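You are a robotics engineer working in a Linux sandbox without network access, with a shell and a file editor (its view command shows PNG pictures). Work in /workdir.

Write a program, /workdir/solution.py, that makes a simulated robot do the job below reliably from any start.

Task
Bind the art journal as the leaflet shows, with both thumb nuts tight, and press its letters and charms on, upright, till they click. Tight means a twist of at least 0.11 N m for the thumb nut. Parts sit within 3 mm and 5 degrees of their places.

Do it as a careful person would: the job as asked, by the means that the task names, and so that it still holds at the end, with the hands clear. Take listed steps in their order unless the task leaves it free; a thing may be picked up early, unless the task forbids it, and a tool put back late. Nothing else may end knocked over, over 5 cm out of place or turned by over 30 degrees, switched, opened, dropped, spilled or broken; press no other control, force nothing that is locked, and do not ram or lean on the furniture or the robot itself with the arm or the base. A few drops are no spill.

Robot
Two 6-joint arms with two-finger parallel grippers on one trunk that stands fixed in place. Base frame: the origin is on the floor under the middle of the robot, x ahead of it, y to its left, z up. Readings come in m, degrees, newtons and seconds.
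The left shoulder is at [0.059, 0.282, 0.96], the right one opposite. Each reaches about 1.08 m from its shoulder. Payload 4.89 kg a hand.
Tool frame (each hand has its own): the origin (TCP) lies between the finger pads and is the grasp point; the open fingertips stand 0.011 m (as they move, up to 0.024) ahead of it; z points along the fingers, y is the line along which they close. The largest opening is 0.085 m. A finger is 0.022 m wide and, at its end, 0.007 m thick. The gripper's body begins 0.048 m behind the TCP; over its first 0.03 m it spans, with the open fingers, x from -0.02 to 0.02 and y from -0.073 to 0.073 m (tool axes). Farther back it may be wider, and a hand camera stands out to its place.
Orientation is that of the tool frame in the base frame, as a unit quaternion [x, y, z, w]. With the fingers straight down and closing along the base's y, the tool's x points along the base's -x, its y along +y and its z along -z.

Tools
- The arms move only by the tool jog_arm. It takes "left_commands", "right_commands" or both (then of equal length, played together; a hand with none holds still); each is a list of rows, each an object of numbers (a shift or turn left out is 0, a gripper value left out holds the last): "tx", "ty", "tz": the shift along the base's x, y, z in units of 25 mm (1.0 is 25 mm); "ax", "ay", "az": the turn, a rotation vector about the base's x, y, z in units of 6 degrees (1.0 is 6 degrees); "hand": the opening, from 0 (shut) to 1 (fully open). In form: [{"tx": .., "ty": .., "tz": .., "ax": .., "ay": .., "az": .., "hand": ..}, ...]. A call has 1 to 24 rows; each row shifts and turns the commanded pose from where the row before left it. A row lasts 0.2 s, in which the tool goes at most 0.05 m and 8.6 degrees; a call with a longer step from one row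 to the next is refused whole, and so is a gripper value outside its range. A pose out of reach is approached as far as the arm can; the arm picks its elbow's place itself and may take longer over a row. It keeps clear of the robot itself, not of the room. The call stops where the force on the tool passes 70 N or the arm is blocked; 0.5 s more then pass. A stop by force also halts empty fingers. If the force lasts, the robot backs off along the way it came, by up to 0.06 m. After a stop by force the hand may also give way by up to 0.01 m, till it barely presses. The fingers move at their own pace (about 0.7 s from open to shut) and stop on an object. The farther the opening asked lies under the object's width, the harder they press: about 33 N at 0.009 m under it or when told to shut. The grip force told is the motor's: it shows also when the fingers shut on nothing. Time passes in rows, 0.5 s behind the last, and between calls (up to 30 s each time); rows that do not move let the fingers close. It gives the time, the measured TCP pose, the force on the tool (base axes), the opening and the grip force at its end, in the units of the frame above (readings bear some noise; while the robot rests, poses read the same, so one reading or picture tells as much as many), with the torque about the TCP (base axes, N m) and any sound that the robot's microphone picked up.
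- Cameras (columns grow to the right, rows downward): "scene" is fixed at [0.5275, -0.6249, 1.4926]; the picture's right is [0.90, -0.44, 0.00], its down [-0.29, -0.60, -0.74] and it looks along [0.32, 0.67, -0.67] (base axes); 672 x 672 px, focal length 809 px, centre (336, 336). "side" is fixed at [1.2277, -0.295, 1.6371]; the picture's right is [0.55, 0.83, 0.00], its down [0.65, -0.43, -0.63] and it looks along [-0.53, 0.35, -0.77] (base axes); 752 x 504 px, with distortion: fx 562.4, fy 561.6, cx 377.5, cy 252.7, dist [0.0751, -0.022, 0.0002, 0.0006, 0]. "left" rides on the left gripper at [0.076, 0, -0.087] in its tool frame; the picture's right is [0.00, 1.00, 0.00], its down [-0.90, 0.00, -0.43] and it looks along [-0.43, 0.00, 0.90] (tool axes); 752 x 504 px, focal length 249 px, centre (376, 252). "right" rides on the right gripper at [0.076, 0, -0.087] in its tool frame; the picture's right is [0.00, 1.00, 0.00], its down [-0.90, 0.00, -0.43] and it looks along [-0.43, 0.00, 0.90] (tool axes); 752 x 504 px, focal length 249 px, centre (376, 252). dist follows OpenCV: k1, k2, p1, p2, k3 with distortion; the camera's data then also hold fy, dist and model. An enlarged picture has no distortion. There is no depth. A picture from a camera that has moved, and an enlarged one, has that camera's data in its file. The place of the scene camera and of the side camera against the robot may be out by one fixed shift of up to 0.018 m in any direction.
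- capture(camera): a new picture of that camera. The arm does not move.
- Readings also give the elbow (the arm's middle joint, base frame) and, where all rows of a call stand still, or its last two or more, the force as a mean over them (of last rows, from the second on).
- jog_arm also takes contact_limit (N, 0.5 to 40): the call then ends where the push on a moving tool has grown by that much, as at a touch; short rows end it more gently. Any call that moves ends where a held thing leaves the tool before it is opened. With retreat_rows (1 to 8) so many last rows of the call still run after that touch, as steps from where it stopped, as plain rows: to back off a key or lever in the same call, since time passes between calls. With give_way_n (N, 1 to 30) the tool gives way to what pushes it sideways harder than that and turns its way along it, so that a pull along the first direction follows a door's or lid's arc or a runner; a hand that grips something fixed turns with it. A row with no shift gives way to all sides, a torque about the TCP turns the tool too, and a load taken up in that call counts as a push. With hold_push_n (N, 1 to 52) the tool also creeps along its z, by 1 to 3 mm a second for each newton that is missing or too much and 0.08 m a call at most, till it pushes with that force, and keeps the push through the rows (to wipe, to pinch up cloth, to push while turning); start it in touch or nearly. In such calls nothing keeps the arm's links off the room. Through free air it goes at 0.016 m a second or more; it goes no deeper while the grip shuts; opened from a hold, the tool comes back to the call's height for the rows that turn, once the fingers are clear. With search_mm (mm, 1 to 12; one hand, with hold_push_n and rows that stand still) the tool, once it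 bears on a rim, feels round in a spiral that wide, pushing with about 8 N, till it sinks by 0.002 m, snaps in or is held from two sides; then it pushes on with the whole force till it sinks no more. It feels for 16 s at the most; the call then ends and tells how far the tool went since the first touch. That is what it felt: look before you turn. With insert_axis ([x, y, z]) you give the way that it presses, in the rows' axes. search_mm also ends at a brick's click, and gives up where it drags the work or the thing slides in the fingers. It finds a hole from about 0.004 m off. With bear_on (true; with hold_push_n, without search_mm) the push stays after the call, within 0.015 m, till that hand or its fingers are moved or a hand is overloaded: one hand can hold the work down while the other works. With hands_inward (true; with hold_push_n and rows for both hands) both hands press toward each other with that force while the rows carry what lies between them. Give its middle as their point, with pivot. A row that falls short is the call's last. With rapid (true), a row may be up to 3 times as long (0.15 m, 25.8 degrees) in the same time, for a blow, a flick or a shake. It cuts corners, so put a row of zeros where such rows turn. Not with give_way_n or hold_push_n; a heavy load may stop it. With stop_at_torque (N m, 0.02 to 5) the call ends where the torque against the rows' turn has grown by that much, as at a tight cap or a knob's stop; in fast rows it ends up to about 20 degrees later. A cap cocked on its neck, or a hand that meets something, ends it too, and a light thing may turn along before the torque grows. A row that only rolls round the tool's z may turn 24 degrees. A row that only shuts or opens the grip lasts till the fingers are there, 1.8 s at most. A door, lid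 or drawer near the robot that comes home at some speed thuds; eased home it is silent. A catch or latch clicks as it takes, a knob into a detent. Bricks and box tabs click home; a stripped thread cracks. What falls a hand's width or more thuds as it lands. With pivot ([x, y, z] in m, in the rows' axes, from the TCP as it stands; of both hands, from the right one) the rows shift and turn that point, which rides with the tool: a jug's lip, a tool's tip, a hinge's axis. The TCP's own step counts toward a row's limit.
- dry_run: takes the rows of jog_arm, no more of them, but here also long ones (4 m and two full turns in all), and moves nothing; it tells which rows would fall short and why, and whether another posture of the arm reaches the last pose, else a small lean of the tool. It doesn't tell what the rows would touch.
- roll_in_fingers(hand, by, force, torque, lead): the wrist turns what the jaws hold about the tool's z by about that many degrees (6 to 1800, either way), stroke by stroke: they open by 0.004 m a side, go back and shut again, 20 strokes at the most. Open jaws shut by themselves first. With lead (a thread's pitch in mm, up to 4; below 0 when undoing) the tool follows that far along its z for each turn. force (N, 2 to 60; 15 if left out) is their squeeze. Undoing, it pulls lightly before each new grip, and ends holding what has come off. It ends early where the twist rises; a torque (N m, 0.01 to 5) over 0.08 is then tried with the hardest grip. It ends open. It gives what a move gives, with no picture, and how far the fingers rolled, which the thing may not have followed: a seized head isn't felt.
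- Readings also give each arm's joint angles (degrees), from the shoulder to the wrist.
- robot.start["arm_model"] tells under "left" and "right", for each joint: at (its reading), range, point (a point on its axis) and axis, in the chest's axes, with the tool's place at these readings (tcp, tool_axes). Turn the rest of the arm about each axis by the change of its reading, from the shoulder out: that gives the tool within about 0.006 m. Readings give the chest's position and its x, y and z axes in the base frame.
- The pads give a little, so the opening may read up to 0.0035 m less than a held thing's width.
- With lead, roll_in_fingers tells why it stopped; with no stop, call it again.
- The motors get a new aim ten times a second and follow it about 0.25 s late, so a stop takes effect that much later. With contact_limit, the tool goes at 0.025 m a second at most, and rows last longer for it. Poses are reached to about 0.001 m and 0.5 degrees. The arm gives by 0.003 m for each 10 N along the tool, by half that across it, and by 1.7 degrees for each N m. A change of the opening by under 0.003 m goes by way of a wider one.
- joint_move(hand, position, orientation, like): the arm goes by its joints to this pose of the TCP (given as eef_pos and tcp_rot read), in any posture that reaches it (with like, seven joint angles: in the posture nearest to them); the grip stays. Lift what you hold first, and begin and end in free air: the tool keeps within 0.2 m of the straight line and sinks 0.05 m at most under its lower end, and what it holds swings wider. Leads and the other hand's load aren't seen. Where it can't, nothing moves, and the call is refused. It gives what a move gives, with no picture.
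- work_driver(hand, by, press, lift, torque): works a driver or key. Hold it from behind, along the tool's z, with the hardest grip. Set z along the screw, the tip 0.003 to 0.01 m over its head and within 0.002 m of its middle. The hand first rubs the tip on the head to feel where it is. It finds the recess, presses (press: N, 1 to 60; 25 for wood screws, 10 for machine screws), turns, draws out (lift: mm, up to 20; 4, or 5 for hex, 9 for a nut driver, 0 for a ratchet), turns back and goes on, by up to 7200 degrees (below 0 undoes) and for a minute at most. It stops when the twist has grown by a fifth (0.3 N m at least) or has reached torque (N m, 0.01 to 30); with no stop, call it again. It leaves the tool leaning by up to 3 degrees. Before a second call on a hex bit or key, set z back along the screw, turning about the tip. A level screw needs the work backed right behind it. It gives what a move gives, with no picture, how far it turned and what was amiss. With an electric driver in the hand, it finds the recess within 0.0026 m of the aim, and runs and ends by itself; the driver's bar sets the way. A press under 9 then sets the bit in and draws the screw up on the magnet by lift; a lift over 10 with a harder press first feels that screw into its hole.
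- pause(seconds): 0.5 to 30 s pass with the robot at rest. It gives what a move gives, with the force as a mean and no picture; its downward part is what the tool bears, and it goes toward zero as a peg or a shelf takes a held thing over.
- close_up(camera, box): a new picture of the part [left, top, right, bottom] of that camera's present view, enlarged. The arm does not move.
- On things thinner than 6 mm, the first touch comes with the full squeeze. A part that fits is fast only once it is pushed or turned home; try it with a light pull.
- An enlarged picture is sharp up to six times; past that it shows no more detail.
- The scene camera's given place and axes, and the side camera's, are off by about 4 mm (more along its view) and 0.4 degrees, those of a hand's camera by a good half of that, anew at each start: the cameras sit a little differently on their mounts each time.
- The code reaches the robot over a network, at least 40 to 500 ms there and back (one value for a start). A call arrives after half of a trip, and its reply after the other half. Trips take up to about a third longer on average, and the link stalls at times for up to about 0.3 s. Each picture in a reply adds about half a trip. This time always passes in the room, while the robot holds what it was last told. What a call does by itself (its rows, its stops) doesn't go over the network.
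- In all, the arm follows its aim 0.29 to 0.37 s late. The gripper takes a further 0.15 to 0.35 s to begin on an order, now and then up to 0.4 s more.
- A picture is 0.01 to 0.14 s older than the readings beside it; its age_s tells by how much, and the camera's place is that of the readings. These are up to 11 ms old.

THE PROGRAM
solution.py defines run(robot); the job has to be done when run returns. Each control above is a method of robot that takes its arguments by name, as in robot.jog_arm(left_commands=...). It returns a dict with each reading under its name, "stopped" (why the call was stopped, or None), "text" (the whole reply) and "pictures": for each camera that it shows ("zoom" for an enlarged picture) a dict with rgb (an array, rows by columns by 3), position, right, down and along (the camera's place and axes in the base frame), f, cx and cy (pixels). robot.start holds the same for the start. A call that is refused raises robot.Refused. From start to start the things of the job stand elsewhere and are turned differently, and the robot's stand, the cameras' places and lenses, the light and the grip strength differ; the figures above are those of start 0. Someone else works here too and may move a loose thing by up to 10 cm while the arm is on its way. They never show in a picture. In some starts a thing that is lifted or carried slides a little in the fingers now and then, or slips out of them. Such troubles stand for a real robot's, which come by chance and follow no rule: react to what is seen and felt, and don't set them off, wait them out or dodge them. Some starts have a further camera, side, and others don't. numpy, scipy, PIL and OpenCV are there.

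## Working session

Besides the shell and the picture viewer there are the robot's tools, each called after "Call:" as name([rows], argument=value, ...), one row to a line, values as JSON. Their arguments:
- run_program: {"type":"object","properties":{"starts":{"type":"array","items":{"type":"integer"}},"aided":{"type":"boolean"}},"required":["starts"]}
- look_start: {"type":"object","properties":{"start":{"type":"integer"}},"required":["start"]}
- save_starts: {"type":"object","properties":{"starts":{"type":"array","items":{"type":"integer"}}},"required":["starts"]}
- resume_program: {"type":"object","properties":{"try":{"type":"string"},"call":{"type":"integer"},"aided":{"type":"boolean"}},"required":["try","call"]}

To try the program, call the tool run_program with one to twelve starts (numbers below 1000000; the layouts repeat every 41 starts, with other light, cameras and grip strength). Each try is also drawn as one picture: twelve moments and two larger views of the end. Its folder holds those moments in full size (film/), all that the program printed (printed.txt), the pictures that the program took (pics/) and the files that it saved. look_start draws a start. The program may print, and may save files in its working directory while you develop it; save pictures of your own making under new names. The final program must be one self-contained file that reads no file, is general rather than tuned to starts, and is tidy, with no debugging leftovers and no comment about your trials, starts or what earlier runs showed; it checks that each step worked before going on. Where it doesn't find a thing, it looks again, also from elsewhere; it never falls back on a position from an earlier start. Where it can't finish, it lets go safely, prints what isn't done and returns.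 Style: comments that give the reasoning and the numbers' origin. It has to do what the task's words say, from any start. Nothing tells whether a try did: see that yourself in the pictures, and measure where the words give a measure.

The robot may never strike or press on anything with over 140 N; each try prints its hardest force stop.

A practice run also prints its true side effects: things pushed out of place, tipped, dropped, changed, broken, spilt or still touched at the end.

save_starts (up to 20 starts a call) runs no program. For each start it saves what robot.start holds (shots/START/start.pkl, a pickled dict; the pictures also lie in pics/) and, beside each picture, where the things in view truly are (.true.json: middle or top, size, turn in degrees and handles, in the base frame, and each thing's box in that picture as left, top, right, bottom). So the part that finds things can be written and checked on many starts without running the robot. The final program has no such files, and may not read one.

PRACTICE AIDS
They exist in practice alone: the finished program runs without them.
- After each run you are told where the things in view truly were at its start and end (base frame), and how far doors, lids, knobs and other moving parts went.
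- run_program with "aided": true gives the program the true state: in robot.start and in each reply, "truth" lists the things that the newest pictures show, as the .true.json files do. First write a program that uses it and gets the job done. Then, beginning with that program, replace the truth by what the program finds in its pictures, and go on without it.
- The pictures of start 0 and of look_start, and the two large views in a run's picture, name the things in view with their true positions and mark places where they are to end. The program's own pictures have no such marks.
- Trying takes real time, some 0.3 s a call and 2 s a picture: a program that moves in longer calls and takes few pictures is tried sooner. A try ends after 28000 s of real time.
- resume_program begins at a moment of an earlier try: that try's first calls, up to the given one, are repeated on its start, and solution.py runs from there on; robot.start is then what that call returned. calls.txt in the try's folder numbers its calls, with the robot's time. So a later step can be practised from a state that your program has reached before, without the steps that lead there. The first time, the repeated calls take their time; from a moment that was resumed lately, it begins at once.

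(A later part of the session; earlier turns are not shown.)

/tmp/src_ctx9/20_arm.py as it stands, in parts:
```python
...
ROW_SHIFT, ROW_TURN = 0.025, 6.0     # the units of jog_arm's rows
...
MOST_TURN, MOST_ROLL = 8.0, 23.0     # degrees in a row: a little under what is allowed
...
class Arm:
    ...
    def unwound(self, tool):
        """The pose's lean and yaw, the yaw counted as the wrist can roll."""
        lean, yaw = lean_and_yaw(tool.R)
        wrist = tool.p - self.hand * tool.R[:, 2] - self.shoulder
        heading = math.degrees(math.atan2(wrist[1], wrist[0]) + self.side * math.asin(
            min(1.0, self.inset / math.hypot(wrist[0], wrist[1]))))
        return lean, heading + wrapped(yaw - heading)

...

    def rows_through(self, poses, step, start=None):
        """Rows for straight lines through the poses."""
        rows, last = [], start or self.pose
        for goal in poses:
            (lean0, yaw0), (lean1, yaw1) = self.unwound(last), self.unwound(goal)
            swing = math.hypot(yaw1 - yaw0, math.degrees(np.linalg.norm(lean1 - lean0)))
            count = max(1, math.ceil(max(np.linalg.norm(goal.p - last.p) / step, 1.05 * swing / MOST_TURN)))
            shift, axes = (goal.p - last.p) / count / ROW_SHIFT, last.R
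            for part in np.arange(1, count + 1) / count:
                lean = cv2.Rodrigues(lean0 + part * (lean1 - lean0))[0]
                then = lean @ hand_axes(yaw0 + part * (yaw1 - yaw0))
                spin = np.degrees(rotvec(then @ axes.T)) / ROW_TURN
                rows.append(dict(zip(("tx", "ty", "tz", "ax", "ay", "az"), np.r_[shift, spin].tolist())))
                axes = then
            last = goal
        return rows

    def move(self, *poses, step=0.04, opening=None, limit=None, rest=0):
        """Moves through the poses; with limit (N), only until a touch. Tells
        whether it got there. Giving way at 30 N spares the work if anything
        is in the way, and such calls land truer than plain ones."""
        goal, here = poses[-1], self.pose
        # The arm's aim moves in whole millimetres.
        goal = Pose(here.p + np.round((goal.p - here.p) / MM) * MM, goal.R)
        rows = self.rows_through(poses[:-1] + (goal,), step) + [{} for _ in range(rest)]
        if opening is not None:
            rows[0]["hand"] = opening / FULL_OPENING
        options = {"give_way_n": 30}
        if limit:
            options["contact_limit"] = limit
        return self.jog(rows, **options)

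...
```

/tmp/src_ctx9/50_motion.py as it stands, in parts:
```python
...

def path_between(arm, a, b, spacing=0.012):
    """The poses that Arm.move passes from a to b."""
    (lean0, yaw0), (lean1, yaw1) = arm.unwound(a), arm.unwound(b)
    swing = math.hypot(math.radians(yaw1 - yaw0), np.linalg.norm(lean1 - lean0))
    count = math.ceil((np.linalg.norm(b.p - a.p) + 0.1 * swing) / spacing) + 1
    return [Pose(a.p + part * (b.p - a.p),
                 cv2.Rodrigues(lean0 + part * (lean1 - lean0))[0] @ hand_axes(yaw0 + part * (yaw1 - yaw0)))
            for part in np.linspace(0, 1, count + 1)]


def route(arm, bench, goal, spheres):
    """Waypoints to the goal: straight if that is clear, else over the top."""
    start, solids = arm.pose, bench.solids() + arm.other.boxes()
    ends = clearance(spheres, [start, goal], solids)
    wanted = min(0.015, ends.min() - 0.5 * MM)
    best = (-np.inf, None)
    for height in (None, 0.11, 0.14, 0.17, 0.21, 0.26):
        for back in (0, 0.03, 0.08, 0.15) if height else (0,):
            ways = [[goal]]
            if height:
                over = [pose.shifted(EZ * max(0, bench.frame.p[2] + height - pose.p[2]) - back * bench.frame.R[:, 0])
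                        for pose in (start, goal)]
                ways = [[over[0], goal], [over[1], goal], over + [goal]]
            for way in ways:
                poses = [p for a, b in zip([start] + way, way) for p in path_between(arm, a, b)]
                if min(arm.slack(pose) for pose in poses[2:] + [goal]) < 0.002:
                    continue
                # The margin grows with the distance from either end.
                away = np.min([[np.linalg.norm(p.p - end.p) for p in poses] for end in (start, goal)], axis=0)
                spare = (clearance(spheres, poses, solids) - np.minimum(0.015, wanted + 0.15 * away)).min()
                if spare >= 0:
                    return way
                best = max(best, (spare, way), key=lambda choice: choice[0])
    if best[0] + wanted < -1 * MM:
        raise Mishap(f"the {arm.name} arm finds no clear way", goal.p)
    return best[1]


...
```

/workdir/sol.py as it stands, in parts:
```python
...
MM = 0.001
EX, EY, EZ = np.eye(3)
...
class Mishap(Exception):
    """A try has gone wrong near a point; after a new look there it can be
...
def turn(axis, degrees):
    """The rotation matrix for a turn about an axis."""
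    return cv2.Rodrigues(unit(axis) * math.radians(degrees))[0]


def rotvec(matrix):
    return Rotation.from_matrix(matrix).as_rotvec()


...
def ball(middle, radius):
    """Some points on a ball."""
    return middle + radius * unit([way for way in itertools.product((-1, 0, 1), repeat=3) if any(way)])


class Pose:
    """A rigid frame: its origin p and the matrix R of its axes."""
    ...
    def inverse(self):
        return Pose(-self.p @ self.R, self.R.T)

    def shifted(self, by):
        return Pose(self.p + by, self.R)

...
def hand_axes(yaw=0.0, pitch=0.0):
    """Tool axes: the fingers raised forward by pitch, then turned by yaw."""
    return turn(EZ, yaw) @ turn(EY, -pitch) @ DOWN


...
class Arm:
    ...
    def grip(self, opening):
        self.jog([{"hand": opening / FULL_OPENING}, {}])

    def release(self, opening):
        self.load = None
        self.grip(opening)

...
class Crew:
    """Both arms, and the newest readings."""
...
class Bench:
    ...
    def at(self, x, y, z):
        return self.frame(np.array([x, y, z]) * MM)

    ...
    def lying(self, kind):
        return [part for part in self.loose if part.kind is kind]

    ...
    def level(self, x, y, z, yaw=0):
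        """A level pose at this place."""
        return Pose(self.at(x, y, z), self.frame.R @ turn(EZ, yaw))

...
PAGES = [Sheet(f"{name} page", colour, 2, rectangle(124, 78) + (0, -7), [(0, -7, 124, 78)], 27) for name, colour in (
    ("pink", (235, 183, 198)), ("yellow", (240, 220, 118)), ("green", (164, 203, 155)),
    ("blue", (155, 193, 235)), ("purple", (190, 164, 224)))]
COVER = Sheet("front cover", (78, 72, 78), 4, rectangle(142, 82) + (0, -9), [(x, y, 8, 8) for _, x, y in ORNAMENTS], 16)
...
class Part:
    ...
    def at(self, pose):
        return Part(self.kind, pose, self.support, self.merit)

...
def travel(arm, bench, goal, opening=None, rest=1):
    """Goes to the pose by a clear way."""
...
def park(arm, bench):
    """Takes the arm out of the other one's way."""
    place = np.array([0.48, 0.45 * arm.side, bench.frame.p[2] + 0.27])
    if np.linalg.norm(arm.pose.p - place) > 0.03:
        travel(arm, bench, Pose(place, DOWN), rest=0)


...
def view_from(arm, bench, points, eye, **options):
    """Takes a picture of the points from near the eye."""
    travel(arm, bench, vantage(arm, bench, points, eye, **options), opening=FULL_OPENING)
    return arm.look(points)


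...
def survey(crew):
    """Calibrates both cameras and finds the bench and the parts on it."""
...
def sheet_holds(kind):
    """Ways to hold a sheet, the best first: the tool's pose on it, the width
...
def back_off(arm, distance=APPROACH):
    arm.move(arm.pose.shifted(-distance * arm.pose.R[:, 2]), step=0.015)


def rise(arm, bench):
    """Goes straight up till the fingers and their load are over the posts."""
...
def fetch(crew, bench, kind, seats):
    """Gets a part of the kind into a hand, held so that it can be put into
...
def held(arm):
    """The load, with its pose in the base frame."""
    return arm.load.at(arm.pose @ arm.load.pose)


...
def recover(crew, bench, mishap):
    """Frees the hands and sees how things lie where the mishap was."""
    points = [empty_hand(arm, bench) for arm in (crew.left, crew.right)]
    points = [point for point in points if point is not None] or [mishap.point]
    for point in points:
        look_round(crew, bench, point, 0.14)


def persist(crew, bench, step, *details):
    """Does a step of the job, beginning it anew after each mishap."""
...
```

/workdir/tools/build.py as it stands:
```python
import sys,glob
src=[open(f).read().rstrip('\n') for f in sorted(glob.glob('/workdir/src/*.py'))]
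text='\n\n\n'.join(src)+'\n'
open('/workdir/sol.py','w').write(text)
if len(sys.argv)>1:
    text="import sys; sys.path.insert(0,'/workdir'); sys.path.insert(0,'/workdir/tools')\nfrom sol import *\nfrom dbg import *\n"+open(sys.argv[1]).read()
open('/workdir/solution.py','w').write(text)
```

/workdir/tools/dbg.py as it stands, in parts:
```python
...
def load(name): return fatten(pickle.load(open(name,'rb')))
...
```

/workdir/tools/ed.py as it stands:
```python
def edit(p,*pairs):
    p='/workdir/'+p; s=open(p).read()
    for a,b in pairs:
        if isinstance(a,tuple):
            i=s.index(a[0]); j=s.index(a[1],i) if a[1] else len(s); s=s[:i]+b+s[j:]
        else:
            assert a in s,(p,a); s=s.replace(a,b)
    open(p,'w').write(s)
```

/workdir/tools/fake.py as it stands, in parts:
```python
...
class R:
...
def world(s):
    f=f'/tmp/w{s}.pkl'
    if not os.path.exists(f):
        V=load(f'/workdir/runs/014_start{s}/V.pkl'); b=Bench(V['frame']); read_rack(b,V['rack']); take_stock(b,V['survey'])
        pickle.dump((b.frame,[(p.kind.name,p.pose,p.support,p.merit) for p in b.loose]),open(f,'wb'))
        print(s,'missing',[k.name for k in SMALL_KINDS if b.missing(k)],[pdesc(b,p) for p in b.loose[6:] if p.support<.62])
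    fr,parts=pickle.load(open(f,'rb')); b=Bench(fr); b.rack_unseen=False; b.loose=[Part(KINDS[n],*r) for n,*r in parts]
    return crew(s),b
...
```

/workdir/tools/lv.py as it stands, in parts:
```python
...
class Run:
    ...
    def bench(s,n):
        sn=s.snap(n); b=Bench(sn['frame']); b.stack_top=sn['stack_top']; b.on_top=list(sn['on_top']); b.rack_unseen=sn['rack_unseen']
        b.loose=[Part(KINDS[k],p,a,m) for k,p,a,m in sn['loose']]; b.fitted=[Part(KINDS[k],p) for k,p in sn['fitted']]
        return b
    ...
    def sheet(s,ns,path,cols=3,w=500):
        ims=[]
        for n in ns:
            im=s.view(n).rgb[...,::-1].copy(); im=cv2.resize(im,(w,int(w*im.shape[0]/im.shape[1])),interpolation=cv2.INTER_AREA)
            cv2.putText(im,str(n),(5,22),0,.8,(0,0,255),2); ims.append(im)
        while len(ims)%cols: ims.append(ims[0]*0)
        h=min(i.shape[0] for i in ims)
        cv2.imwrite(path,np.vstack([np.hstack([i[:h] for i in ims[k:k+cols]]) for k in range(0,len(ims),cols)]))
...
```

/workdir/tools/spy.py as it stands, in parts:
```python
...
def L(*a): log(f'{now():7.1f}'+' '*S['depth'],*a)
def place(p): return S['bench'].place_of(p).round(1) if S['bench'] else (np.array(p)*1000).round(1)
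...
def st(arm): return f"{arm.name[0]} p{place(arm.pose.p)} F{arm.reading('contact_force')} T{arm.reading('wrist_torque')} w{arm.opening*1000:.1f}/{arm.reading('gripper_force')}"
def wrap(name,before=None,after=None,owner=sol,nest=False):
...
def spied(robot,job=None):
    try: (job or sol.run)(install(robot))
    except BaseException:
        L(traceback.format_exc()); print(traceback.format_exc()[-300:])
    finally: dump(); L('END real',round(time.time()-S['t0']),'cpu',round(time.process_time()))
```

```bash
cd /workdir; cp -r src /tmp/src_ctx10; cat > /tmp/e1.py <<'EOF'
import sys; sys.path.insert(0,'tools')
from ed import edit
edit('src/20_arm.py',
(('''    def rows_through(self, poses, step, start=None):''','''    def move(self, *poses'''),
'''    def way(self, a, b, shift, degrees):
        """Poses from a to b, no farther apart than the shift and the turn. Lean
        and yaw change evenly, so that the wrist rolls the way that it can."""
        (lean0, yaw0), (lean1, yaw1) = self.unwound(a), self.unwound(b)
        swing = math.hypot(yaw1 - yaw0, math.degrees(np.linalg.norm(lean1 - lean0)))
        for count in itertools.count(max(1, math.ceil(max(np.linalg.norm(b.p - a.p) / shift, swing / degrees)))):
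            poses = [Pose(a.p + part * (b.p - a.p),
                          cv2.Rodrigues(lean0 + part * (lean1 - lean0))[0] @ hand_axes(yaw0 + part * (yaw1 - yaw0)))
                     for part in np.arange(count + 1) / count]
            # A leaning hand may turn by as much as the sum of both changes.
            if all(np.trace(p.R.T @ q.R) >= 1 + 2 * math.cos(math.radians(degrees)) for p, q in zip(poses, poses[1:])):
                return poses

    def rows_through(self, poses, step, start=None):
        """Rows for straight lines through the poses."""
        rows = []
        for a, b in zip([start or self.pose, *poses], poses):
            way = self.way(a, b, step, MOST_TURN)
            for last, then in zip(way, way[1:]):
                row = np.r_[(then.p - last.p) / ROW_SHIFT, np.degrees(rotvec(then.R @ last.R.T)) / ROW_TURN]
                rows.append(dict(zip(("tx", "ty", "tz", "ax", "ay", "az"), row.tolist())))
        return rows

'''))
edit('src/50_motion.py',
(('def path_between(arm','def route(arm'),''),
('for p in path_between(arm, a, b)]','for p in arm.way(a, b, 0.009, 5)]'))
EOF
python3 /tmp/e1.py; grep -n "path_between" src/* tools/*.py exp/*.py | cut -c1-150; sed -n 1,200p tools/spy.py
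```

```text
"""dev wrapper: logs what the program does; saves views"""
import sol, dbg, time, pickle, traceback, cv2, numpy as np
from sol import *
from dbg import log
S=dict(crew=None,bench=None,views=[],truth=[],depth=0,t0=time.time())
def now(): return S['crew'].readings['time_s'] if S['crew'] else 0
def L(*a): log(f'{now():7.1f}'+' '*S['depth'],*a)
def place(p): return S['bench'].place_of(p).round(1) if S['bench'] else (np.array(p)*1000).round(1)
def terr(p):
    T=[t for t in S['truth'] if t['name'][:5]==p.kind.name[:5] or (p.kind in SHEETS and t['name'][:4]==p.kind.name[:4])]
    if not T: return ''
    t=min(T,key=lambda t:np.linalg.norm(p.pose.p-t['centre'])); d=(p.pose.p-t['centre'])*1000
    return f" | err{d.round(1)} ty{t.get('yaw',0)+90:.0f} tt{t.get('tilt',0)}"
def pd(p): return f"{p.kind.name} {place(p.pose.p)} y{p.pose.yaw:.1f} t{p.pose.tilt:.1f} s{p.support:.2f} m{p.merit:.2f}"+terr(p)
def gd(g):
    if g is None: return 'NONE'
    l,y=lean_and_yaw(g.tool.R)
    return f"{g.arm.name[0]} {'D' if g.direct else 'restage'} c{g.cost:.0f} yaw{y:.0f} lean{np.degrees(np.linalg.norm(l)):.0f} o{g.opening*1000:.0f} in{(g.load.pose.p*1000).round(1)}"
def st(arm): return f"{arm.name[0]} p{place(arm.pose.p)} F{arm.reading('contact_force')} T{arm.reading('wrist_torque')} w{arm.opening*1000:.1f}/{arm.reading('gripper_force')}"
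def wrap(name,before=None,after=None,owner=sol,nest=False):
    f=getattr(owner,name)
    def g(*a,**k):
        if before: before(*a,**k)
        S['depth']+=nest
        try: r=f(*a,**k)
        finally: S['depth']-=nest
        if after: after(r,*a,**k)
        return r
    setattr(owner,name,g)
def snap():
    b=S['bench']
    return None if b is None else dict(frame=b.frame,stack_top=b.stack_top,on_top=list(b.on_top),rack_unseen=b.rack_unseen,
        loose=[(p.kind.name,p.pose,p.support,p.merit) for p in b.loose],fitted=[(p.kind.name,p.pose) for p in b.fitted],
        loads={a.name:(a.load.kind.name,a.load.pose) for a in (S['crew'].left,S['crew'].right) if a.load},
        mounts={a.name:a.mount for a in (S['crew'].left,S['crew'].right)},failed=list(b.failed_grasps))
def on_look(v,arm,*a):
    S['truth']=S.get('last',{}).get('truth',[]) or []
    v.n=len(S['views']); S['views'].append((v,now(),snap(),S['truth']))
def dump():
    out=[]
    for v,t,sn,tr in S['views']:
        if not hasattr(v,'jpg'): v.jpg=cv2.imencode('.jpg',v.rgb,[1,96,cv2.IMWRITE_JPEG_SAMPLING_FACTOR,cv2.IMWRITE_JPEG_SAMPLING_FACTOR_444])[1]
        out.append(dict(jpg=v.jpg,f=v.f,centre=v.centre,pose=v.pose,tool=v.tool,hands=v.hands,who=v.arm.name,t=t,snap=sn,truth=tr))
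    pickle.dump(dict(views=out,end=snap()),open('V.pkl','wb'))
def install(robot):
    cu=robot.close_up
    def close_up(**k):
        S['last']=cu(**k); return S['last']
    class P:
        def __getattr__(s,n): return close_up if n=='close_up' else getattr(robot,n)
    wrap('__init__',after=lambda r,c,*a:S.update(crew=c),owner=Crew)
    def noted(r,c,reply):
        if reply.get('heard'): L('HEARD',reply['heard'])
        s=reply.get('stopped')
        if s and 'changed by as much' not in s: L('STOP',s[s.find(':')+1:].split(';')[0][:150])
    wrap('note',after=noted,owner=Crew)
    wrap('look',after=on_look,owner=Arm)
    wrap('find_bench',after=lambda r,c:S.update(bench=r[0]))
    wrap('survey',after=lambda b,c:L('bench',(b.frame.p*1000).round(1),round(b.frame.yaw,2),[p.kind.name[:3] for p in b.loose[:6]],[round(p.support,2) for p in b.loose[:6]]))
    def stock0(b,vs): S['before']={id(p):p for p in b.loose}; S['old']=[(p.kind,p.pose.p) for p in b.loose]; S['truth']=[t for v in vs for t in S['views'][v.n][3]]
    def stock1(r,b,vs):
        L('stock views',[v.n for v in vs],'missing',[k.name for k in SMALL_KINDS+SHEETS if b.missing(k)])
        for p in b.loose:
            if p.kind in SMALL_KINDS and not any(k is p.kind and np.linalg.norm(q-p.pose.p)<.001 for k,q in S['old']): L('   ',pd(p))
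    wrap('take_stock',stock0,stock1)
    wrap('persist',before=lambda c,b,step,*d:S.update(step=step.__name__) or L('=====',step.__name__,[getattr(x,'name',None) or (x if np.ndim(x) or isinstance(x,int) else '') for x in d],f'real {time.time()-S["t0"]:.0f}'),after=lambda *a:dump())
    wrap('__init__',after=lambda r,m,text,p:L('MISHAP',text,place(p),'view',len(S['views'])-1,st(S['crew'].left),st(S['crew'].right)),owner=Mishap)
    wrap('pick_up',lambda b,g:L('pick',pd(g.part),'->',gd(g)),lambda r,b,g:L('picked',st(g.arm)),nest=True)
    wrap('confirm',after=lambda r,arm,b,p:L('confirm',len(S['views'])-1,pd(r)))
    wrap('set_down',lambda arm,b:L('set_down',arm.load.kind.name),lambda r,arm,b:L('set at',place(r),st(arm),'lean',round(angle_between(arm.pose.R[:,2],-EZ))),nest=True)
    wrap('slide',lambda c,b,p:L('slide',pd(p)),lambda r,c,b,p:L('slid to',None if r is None else place(r)),nest=True)
    wrap('free_up',lambda c,b,p:L('free_up',pd(p)),nest=True)
    def ml0(arm,b,vs): S['was']=arm.load.pose
    def ml1(r,arm,b,vs):
        d=(arm.load.pose.p-S['was'].p)*1000; w=np.degrees(rotvec(arm.load.pose.R@S['was'].R.T))
        L('load',[v.n for v in vs],f'moved {r*1000:.1f}',d.round(1),w.round(1),pd(sol.held(arm)))
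    wrap('measure_load',ml0,ml1)
    wrap('align',after=lambda r,arm,pose,about,w:L('aligned',place(sol.held(arm).pose(about)),'want',place(pose(about)),f'yaw {wrapped(sol.held(arm).pose.yaw-pose.yaw):.1f} tilt {sol.held(arm).pose.tilt:.1f}'))
    def moved(r,arm,*poses,**k):
        if k.get('limit') and not r: L('touch',st(arm),'short',((poses[-1].p-arm.pose.p)*1000).round(1))
    wrap('move',after=moved,owner=Arm)
    def jogged(r,arm,rows,**k):
        if 'hold_push_n' in k: L('push',len(rows),r,st(arm),f'yaw {arm.unwound(arm.pose)[1]:.0f}')
    wrap('jog',after=jogged,owner=Arm)
    wrap('thread_on',after=lambda r,arm,*a,**k:L('threaded',place(sol.held(arm).pose.p)),nest=True)
    wrap('feel_on',after=lambda r,arm,b,mouth,*a,**k:L('felt on',place(sol.held(arm).pose.p),'mouth',place(mouth.p)),nest=True)
    wrap('lower',after=lambda r,arm,*a:L('lowered',place(sol.held(arm).pose.p)))
    wrap('pat',after=lambda r,*a:L(f'pat {r*1000:.1f}'))
    wrap('lay_aside',after=lambda r,arm,*a:L('laid aside',st(arm)))
    wrap('fell_into',after=lambda r,*a:r and L('FELL INTO'))
    wrap('__init__',after=lambda r,s,*a:L('strokes lean',s.lean,round(s.first),round(s.last)),owner=Strokes)
    wrap('resists',after=lambda r,s:L('resists',r,st(s.arm),f'yaw {s.yaw:.1f}'),owner=Strokes)
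    wrap('measure_cover',after=lambda r,c,b:L('cover',pd(sol.fitted_cover(b))))
    wrap('search_sheet',after=lambda r,k,vs,b:L('search_sheet',k.name,[v.n for v in vs],[pd(p)+str(p.pose.R.round(2).tolist()) for p in r]))
    def measured(r,kind,pose,scans,*a,**k):
        if (kind in SHEETS and len(scans)==1 and not S['crew'].right.load) or S.get('step')=='inspect': L('sheet',scans[0].view.n,pd(r))
    wrap('measure',after=measured)
    return P()
def spied(robot,job=None):
    try: (job or sol.run)(install(robot))
    except BaseException:
        L(traceback.format_exc()); print(traceback.format_exc()[-300:])
    finally: dump(); L('END real',round(time.time()-S['t0']),'cpu',round(time.process_time()))
```

```bash
cd /workdir; sed -i 's/arm.way(a, b, 0.009, 5)/arm.way(a, b, 0.012, 6)/' src/50_motion.py; python3 - <<'EOF'
import sys; sys.path.insert(0,'tools')
from ed import edit
edit('tools/spy.py',("    wrap('thread_on'","    wrap('grip',after=lambda r,arm,o:o==0 and L('grip',st(arm)),owner=Arm)\n    wrap('thread_on'"))
EOF
for s in 149 157; do echo == $s; grep -n "front cover" runs/023_start$s/log.txt | grep -v "search_sheet\|stock views\|confirm" | grep -A1 "lean[0-9] \|lean[12][0-9] "| head -8 | sed 's/ T\[[^]]*\]//g; s/\[\[.*//; s/ view [0-9]* l p/ l p/' | cut -c1-200; done; awk '$2>=1032 && $2<=1060' runs/023_start149/calls.txt; cat exp/drops2.py
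```

```text
== 149
205: 1032.4 pick front cover [   7.7 -127.1   22.6] y-11.6 t12.4 s0.85 m0.60 | err[-0.3 -0.4 -2.3] ty-12 tt12 -> r D c33 yaw-11 lean18 o20 in[ 4.7 12.  28.1]
207: 1055.4  MISHAP the front cover did not come up with the jaws [   7.7 -127.1   22.6] l p[-378.   441.2  269.9] F[-0.8, 0.2, -0.3] w85.4/0.1 r p[  -2.7 -121.8   96.4] F[-0.9, -1.0, 0.4] w20.2/0.0
210: 1070.2 pick front cover [   5.8 -135.2   25.1] y-11.7 t5.3 s0.83 m0.53 | err[-0.2 -0.5 -0.8] ty-12 tt5 -> r D c33 yaw-11 lean12 o20 in[ 4.7 12.  28.1]
212: 1097.3  MISHAP the front cover did not come up with the jaws [   5.8 -135.2   25.1] l p[-377.9  440.2  268.9] F[0.6, 0.4, 0.7] w85.4/0.1 r p[  -6.  -138.9   98.8] F[-0.1, -0.2, -1.2] w20.1/0.0
215: 1112.0 pick front cover [   7.6 -128.3   23.5] y-10.3 t12.4 s0.86 m0.54 | err[-0.4 -0.6 -1.5] ty-11 tt12 -> r D c58 yaw171 lean17 o20 in[ -4.7 -12.   28.1]
217: 1141.0  MISHAP the front cover did not come up with the jaws [   7.6 -128.3   23.5] l p[-377.1  441.2  269.1] F[0.7, -0.5, 0.2] w85.4/0.0 r p[  -2.6 -122.5   97.3] F[0.0, 0.2, 0.2] w20.1/0.2
220: 1157.7 pick front cover [   7.1 -131.2   24. ] y-10.4 t12.5 s0.88 m0.54 | err[ 0.1 -1.5 -2. ] ty-11 tt12 -> r D c133 yaw171 lean17 o20 in[ -4.7 -12.   28.1]
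222: 1184.8  MISHAP the front cover did not come up with the jaws [   7.1 -131.2   24. ] l p[-377.3  441.3  271.2] F[-0.2, -0.3, 0.1] w85.4/0.1 r p[  -3.  -126.2   97.5] F[-0.1, 0.7, 0.1] w20.1/0.1
== 157
307: 1344.1 pick front cover [  -5.3 -159.1   22.4] y-6.5 t0.2 s0.87 m0.71 | err[-0.3 -0.4 -2.4] ty-7 tt0 -> l D c43 yaw-6 lean10 o20 in[ 4.7 12.  28.1]
309: 1363.9  MISHAP the front cover did not come up with the jaws [  -5.3 -159.1   22.4] l p[ -14.1 -169.7   94.7] F[-0.8, 0.0, -0.6] w20.0/0.1 r p[-378.  -559.7  270.2] F[0.7, -0.1, -0.5] w0.2/34.9
319: 1414.5 pick front cover [  -5.2 -158.7   23.2] y-6.5 t0.2 s0.83 m0.64 | err[-0.2 -0.  -1.7] ty-7 tt0 -> l D c68 yaw173 lean10 o20 in[ -4.7 -12.   28.1]
321: 1444.2  MISHAP the front cover did not come up with the jaws [  -5.2 -158.7   23.2] l p[ -15.1 -169.4   95.8] F[0.6, -0.2, -0.6] w20.1/0.0 r p[-378.4 -560.   270.1] F[0.7, 0.5, 0.4] w85.2/0.1
324: 1460.4 pick front cover [  -4.7 -158.9   23.1] y-6.8 t0.7 s0.78 m0.44 | err[-0.7 -0.2 -1.8] ty-7 tt0 -> l D c118 yaw-7 lean10 o20 in[ 4.7 12.  28.1]
326: 1483.5  MISHAP the front cover did not come up with the jaws [  -4.7 -158.9   23.1] l p[ -13.2 -170.    96. ] F[-0.2, -0.1, 0.4] w20.1/0.0 r p[-378.1 -559.8  268.8] F[-0.3, 0.2, -0.1] w85.2/0.0
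338: 1527.4 pick front cover [  -4.7 -159.3   23.3] y-6.7 t0.4 s0.84 m0.66 | err[-0.8  0.4 -1.6] ty-7 tt0 -> l D c143 yaw173 lean10 o20 in[ -4.7 -12.   28.1]
340: 1553.6  MISHAP the front cover did not come up with the jaws [  -4.7 -159.3   23.3] l p[ -13.7 -170.6   95.1] F[-0.3, 0.1, 0.2] w20.2/0.1 r p[-378.6 -558.5  269.1] F[-0.3, 0.3, -0.9] w85.2/0.1
345 1032.4 s jog_arm
346 1032.9 s close_up
347 1042.1 s jog_arm
348 1045.0 s jog_arm
349 1051.3 s jog_arm
350 1053.4 s jog_arm
351 1055.4 s jog_arm
352 1059.3 s jog_arm
import spy, os, sol
def run(robot):
    n=int(os.getcwd().split('start')[-1]); rnd=np.random.default_rng(n); done=set(); ho=sol.hover_over; mv=Arm.move; plan={}
    for k in SHEETS: plan[k]=(rnd.choice([.02,.05,.08,.11,.11,.15,.3]),rnd.choice([0,-.3,-.6]),rnd.uniform(-.15,.15))
    def drop(arm,rows):
        spy.L('INJECT',arm.load.kind.name,plan[arm.load.kind],'at',spy.place(held(arm).pose.p)); done.add(arm.load.kind)
        rows=[dict(r) for r in rows]+[{}]*0; rows[0]['hand']=.2
        arm.robot.jog_arm(**{arm.name+'_commands':rows+[{}]},give_way_n=30); arm.robot.jog_arm(**{arm.name+'_commands':[{'tz':1},{'tz':1}]},give_way_n=30)
        arm.grip(0)
    def move(arm,*poses,**k):
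        if arm.load and arm.load.kind in SHEETS and arm.load.kind not in done and k.get('step')==0.025 and plan[arm.load.kind][0]<.12:
            h,vx,vy=plan[arm.load.kind]; mv(arm,arm.pose.shifted(max(.001,h-.02)*EZ),step=.025)
            drop(arm,[{'tx':vx,'ty':vy,'tz':.5}]*3)
        return mv(arm,*poses,**k)
    def hover_over(arm,bench,mouth,depth,closely):
        k=arm.load.kind
        if k in SHEETS and k not in done:
            goal=mouth.shifted(6*MM*EZ)@arm.load.pose.inverse(); rows=arm.rows_through(route(arm,bench,goal,arm.spheres()),.04); m=round(plan[k][0]*len(rows))-1
            if m>0: arm.jog(rows[:m],give_way_n=30)
            drop(arm,rows[m:m+3])
        return ho(arm,bench,mouth,depth,closely)
    sol.hover_over=hover_over; Arm.move=move
    def job(robot):
        crew=Crew(robot); bench=sol.survey(crew)
        for k in SHEETS:
            try: sol.persist(crew,bench,sol.bind_sheet,k); spy.L('RESULT ok',k.name); bench.stack_top-=.4*(k is not PAGES[0])
            except Trouble as t:
                spy.L('RESULT FAIL',k.name,t); print('FAIL',k.name,t); sol.clear_hands(crew,bench)
                if not bench.lying(k): bench.fitted.append(Part(k,Pose()))
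                if k is PAGES[0]: bench.stack_top-=4.4
                bench.on_top=bench.on_top
    spy.spied(robot,job)
```

```bash
cd /workdir; cat > exp/mix.py <<'EOF'
import spy, os, sol
def topgrasp(crew,bench,sheet):
    arm=crew.left; park(crew.right,bench)
    holds=[h for h in sheet_holds(sheet.kind) if h[0].R[2,2]<-.99]
    hold,width,opening=holds[0]
    for deeper,dy in ((0,0),(1,0),(2.5,0),(1,-3),(1,3)):
        tool=(sheet.pose@hold).shifted(-deeper*MM*EZ+dy*MM*EY)
        if deeper==0: travel(arm,bench,tool.shifted(.02*EZ),opening,rest=2)
        arm.move(tool.shifted(.006*EZ),tool,step=.005,limit=5)
        spy.L('TOP',sheet.kind.name,deeper,dy,'at',spy.st(arm),'want',spy.place(tool.p))
        arm.grip(max(0,width-.012)); spy.L('TOP shut',spy.st(arm))
        view_from(crew.right,bench,ball(sheet.pose([0,-.012,0]),.05),bench.at(-110,-130,130)) if (deeper,dy)==(1,0) else 0
        arm.grip(opening); arm.move(tool.shifted(.012*EZ))
    rise(arm,bench)
def job_top(robot):
    crew=Crew(robot); bench=sol.survey(crew)
    for k in (PAGES[0],COVER):
        sol.persist(crew,bench,sol.bind_sheet,k)
        if k is COVER: bench.fitted[-1].pose=bench.fitted[-1].pose.shifted(-.0004*EZ); bench.stack_top-=.4
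        topgrasp(crew,bench,bench.fitted[-1])
def job_flip(robot):
    crew=Crew(robot); bench=sol.survey(crew); arm=crew.right
    for k,roll,y in ((PAGES[0],-1,-330),(PAGES[1],1,-300)):
        arm=sol.fetch(crew,bench,k,[bench.level(0,0,40)])
        rise(arm,bench)
        if k is PAGES[0]:
            # lean it over so that it falls face down between rack and jig
            pose=held(arm).pose; goal=Pose(bench.at(-10,-115,75),turn(EX,-35)@pose.R)
            travel(arm,bench,goal@arm.load.pose.inverse()); arm.release(.03); back_off(arm); point=goal.p
        else:
            goal=bench.level(-10,-480,30)
            goal=bench.level(-5,200,25)
            travel(arm,bench,goal.shifted(.1*EZ)@arm.load.pose.inverse()); arm.move(arm.pose.shifted(-.05*EZ),limit=4); arm.release(.03); back_off(arm); point=goal.p
        try:
            sol.recover(crew,bench,Mishap('injected',point))
            sol.persist(crew,bench,sol.bind_sheet,k); spy.L('RESULT ok',k.name); bench.stack_top-=.4*(k is not PAGES[0])
        except (Trouble,Mishap) as t: spy.L('RESULT FAIL',k.name,t); print('FAIL',k.name,t); return
def run(robot):
    n=int(os.getcwd().split('start')[-1])
    spy.spied(robot,{1029:job_top,1070:job_flip}.get(n))
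EOF
python3 tools/build.py exp/mix.py; sed -n 1,40p tools/dry.py | cut -c1-170; (OMP_NUM_THREADS=1 timeout 500 python3 tools/dry.py 4 | tail -5) 
```

```text
"""kinematic dry run of the whole job with perception stubbed out"""
import sys,time,traceback; sys.path[:0]=['/workdir','/workdir/tools']
import sol, fake, truth, numpy as np
from sol import *
class Robot:
    class Refused(Exception): pass
    def __init__(s,n):
        s.start=dict(truth.start(n%41)); s.r=dict(s.start); s.width={'left':0,'right':0}; s.calls=0; s.spun=0; s.log=[]
    def jog_arm(s,left_commands=None,right_commands=None,**o):
        name='left' if left_commands else 'right'; r=s.r=dict(s.r); r['heard']=None; r['stopped']=None; s.calls+=1
        p=np.array(r[name+'_eef_pos'],float); R=Rotation.from_quat(r[name+'_tcp_rot']).as_matrix(); arm=getattr(s.crew,name)
        for row in left_commands or right_commands:
            d=np.array([row.get(k,0) for k in('tx','ty','tz')])*.025; w=np.array([row.get(k,0) for k in('ax','ay','az')])*6
            roll=np.linalg.norm(w)>0 and abs(unit(w)@R[:,2])>.9995
            if np.linalg.norm(d)>.05 or np.linalg.norm(w)>(24 if roll else 8.6): raise AssertionError(f'refused {d} {w}')
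            if 'contact_limit' in o and s.floor is not None and d[2]<0 and (p+d)[2]<s.floor: p[2]=s.floor; r['stopped']='touch'; break
            p=p+d; R=cv2.Rodrigues(np.radians(w))[0]@R; r['time_s']+=.2 if 'contact_limit' not in o else max(.2,np.linalg.norm(d)/.025)
            if arm.slack(Pose(p,R))<0: s.log.append(f'short {name} {arm.slack(Pose(p,R)):.3f} at {s.bench.place_of(p).round()}')
            if 'hand' in row:
                assert 0<=row['hand']<=1,row; r[name+'_gripper_width']=max(row['hand']*.085,s.width[name] if row['hand']==0 else 0)
            if 'stop_at_torque' in o:
                s.spun-=w[2]
                if s.spun>2000: r['stopped']='torque'; break
        r[name+'_wrist_torque']=[0,0,.3*(s.spun>2000)]
        if 'hold_push_n' in o: r['heard']='snap'
        r['time_s']+=.8; r[name+'_eef_pos']=p; r[name+'_tcp_rot']=Rotation.from_matrix(R).as_quat()
        return r
    floor=None
orig={k:getattr(sol,k) for k in('pick_up','pat','screw_nut','set_down','slide','free_places','tighten','persist')}
def dry(n,world=None,verbose=False):
    rb=Robot(n); c=rb.crew=Crew(rb); b=rb.bench=(world or fake.world(n)[1]); notes=[]
    for a in (c.left,c.right): rb.r[a.name+'_eef_pos']=[.48,.45*a.side,1.06]
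    c.readings=rb.r
    Arm.look=lambda s,p:type('V',(),dict(arm=s))()
    sol.confirm=lambda a,b,p:p; sol.measure_load=lambda *a:0; sol.take_stock=lambda *a:None; sol.Scan=lambda *a:None
    sol.measure=lambda k,p,*a,**kw:Part(k,p); sol.fit_edges=lambda e,p,*a:Fit(p,1)
    def pick(b,g):
        rb.width[g.arm.name]=g.width; 
        if verbose: print(' ',fake.pdesc(b,g.part),fake.desc(b,g))
        if not g.direct: notes.append('restage '+g.part.kind.name)
  books charm [ 26.1 160.7   5. ] y0 t0 s0.85 m0.36 l D c1 yaw0 lean0 o36 in[ 0.   0.  20.8]
  heart charm [-95.9 176.    5. ] y-34 t0 s0.81 m0.64 l D c4 yaw15 lean0 o32 in[ 0. -0. 21.]
  bear charm [ 73.  215.2   5. ] y-0 t0 s0.81 m0.57 l D c1 yaw-0 lean0 o50 in[ 0.   0.  19.3]
The journal is bound, and its letters and charms are on.
4 K [0.71 0.06] sim 685 calls 312 real 22 ['restage letter A'] [] 0
```

```bash
cd /workdir; python3 - <<'EOF'
import sys; sys.path.insert(0,'tools')
from ed import edit
edit('exp/mix.py',(("        if k is PAGES[0]:\n            # lean","        try:\n            sol.recover"),
"""        pose=held(arm).pose; goal=Pose(bench.at(-10 if k is PAGES[0] else 12,-112,70),turn(EX,-25)@pose.R)
        travel(arm,bench,goal.shifted(.1*EZ)@arm.load.pose.inverse()); arm.move(goal@arm.load.pose.inverse(),limit=4); arm.release(.04); back_off(arm,.06); point=goal.p
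"""))
EOF
python3 tools/build.py exp/mix.py; python3 -c "
import sys; sys.path[:0]=['.','tools']
from sol import *
import fake
c,b=fake.world(4)
p=b.lying(PAGES[0])[0]; print(p.pose.R.round(2)); print((turn(EX,-25)@p.pose.R).round(2))"
```

```text
[[ 1.    0.   -0.  ]
 [ 0.   -0.01  1.  ]
 [ 0.   -1.   -0.01]]
[[ 1.    0.   -0.  ]
 [ 0.   -0.43  0.9 ]
 [-0.   -0.9  -0.43]]
```

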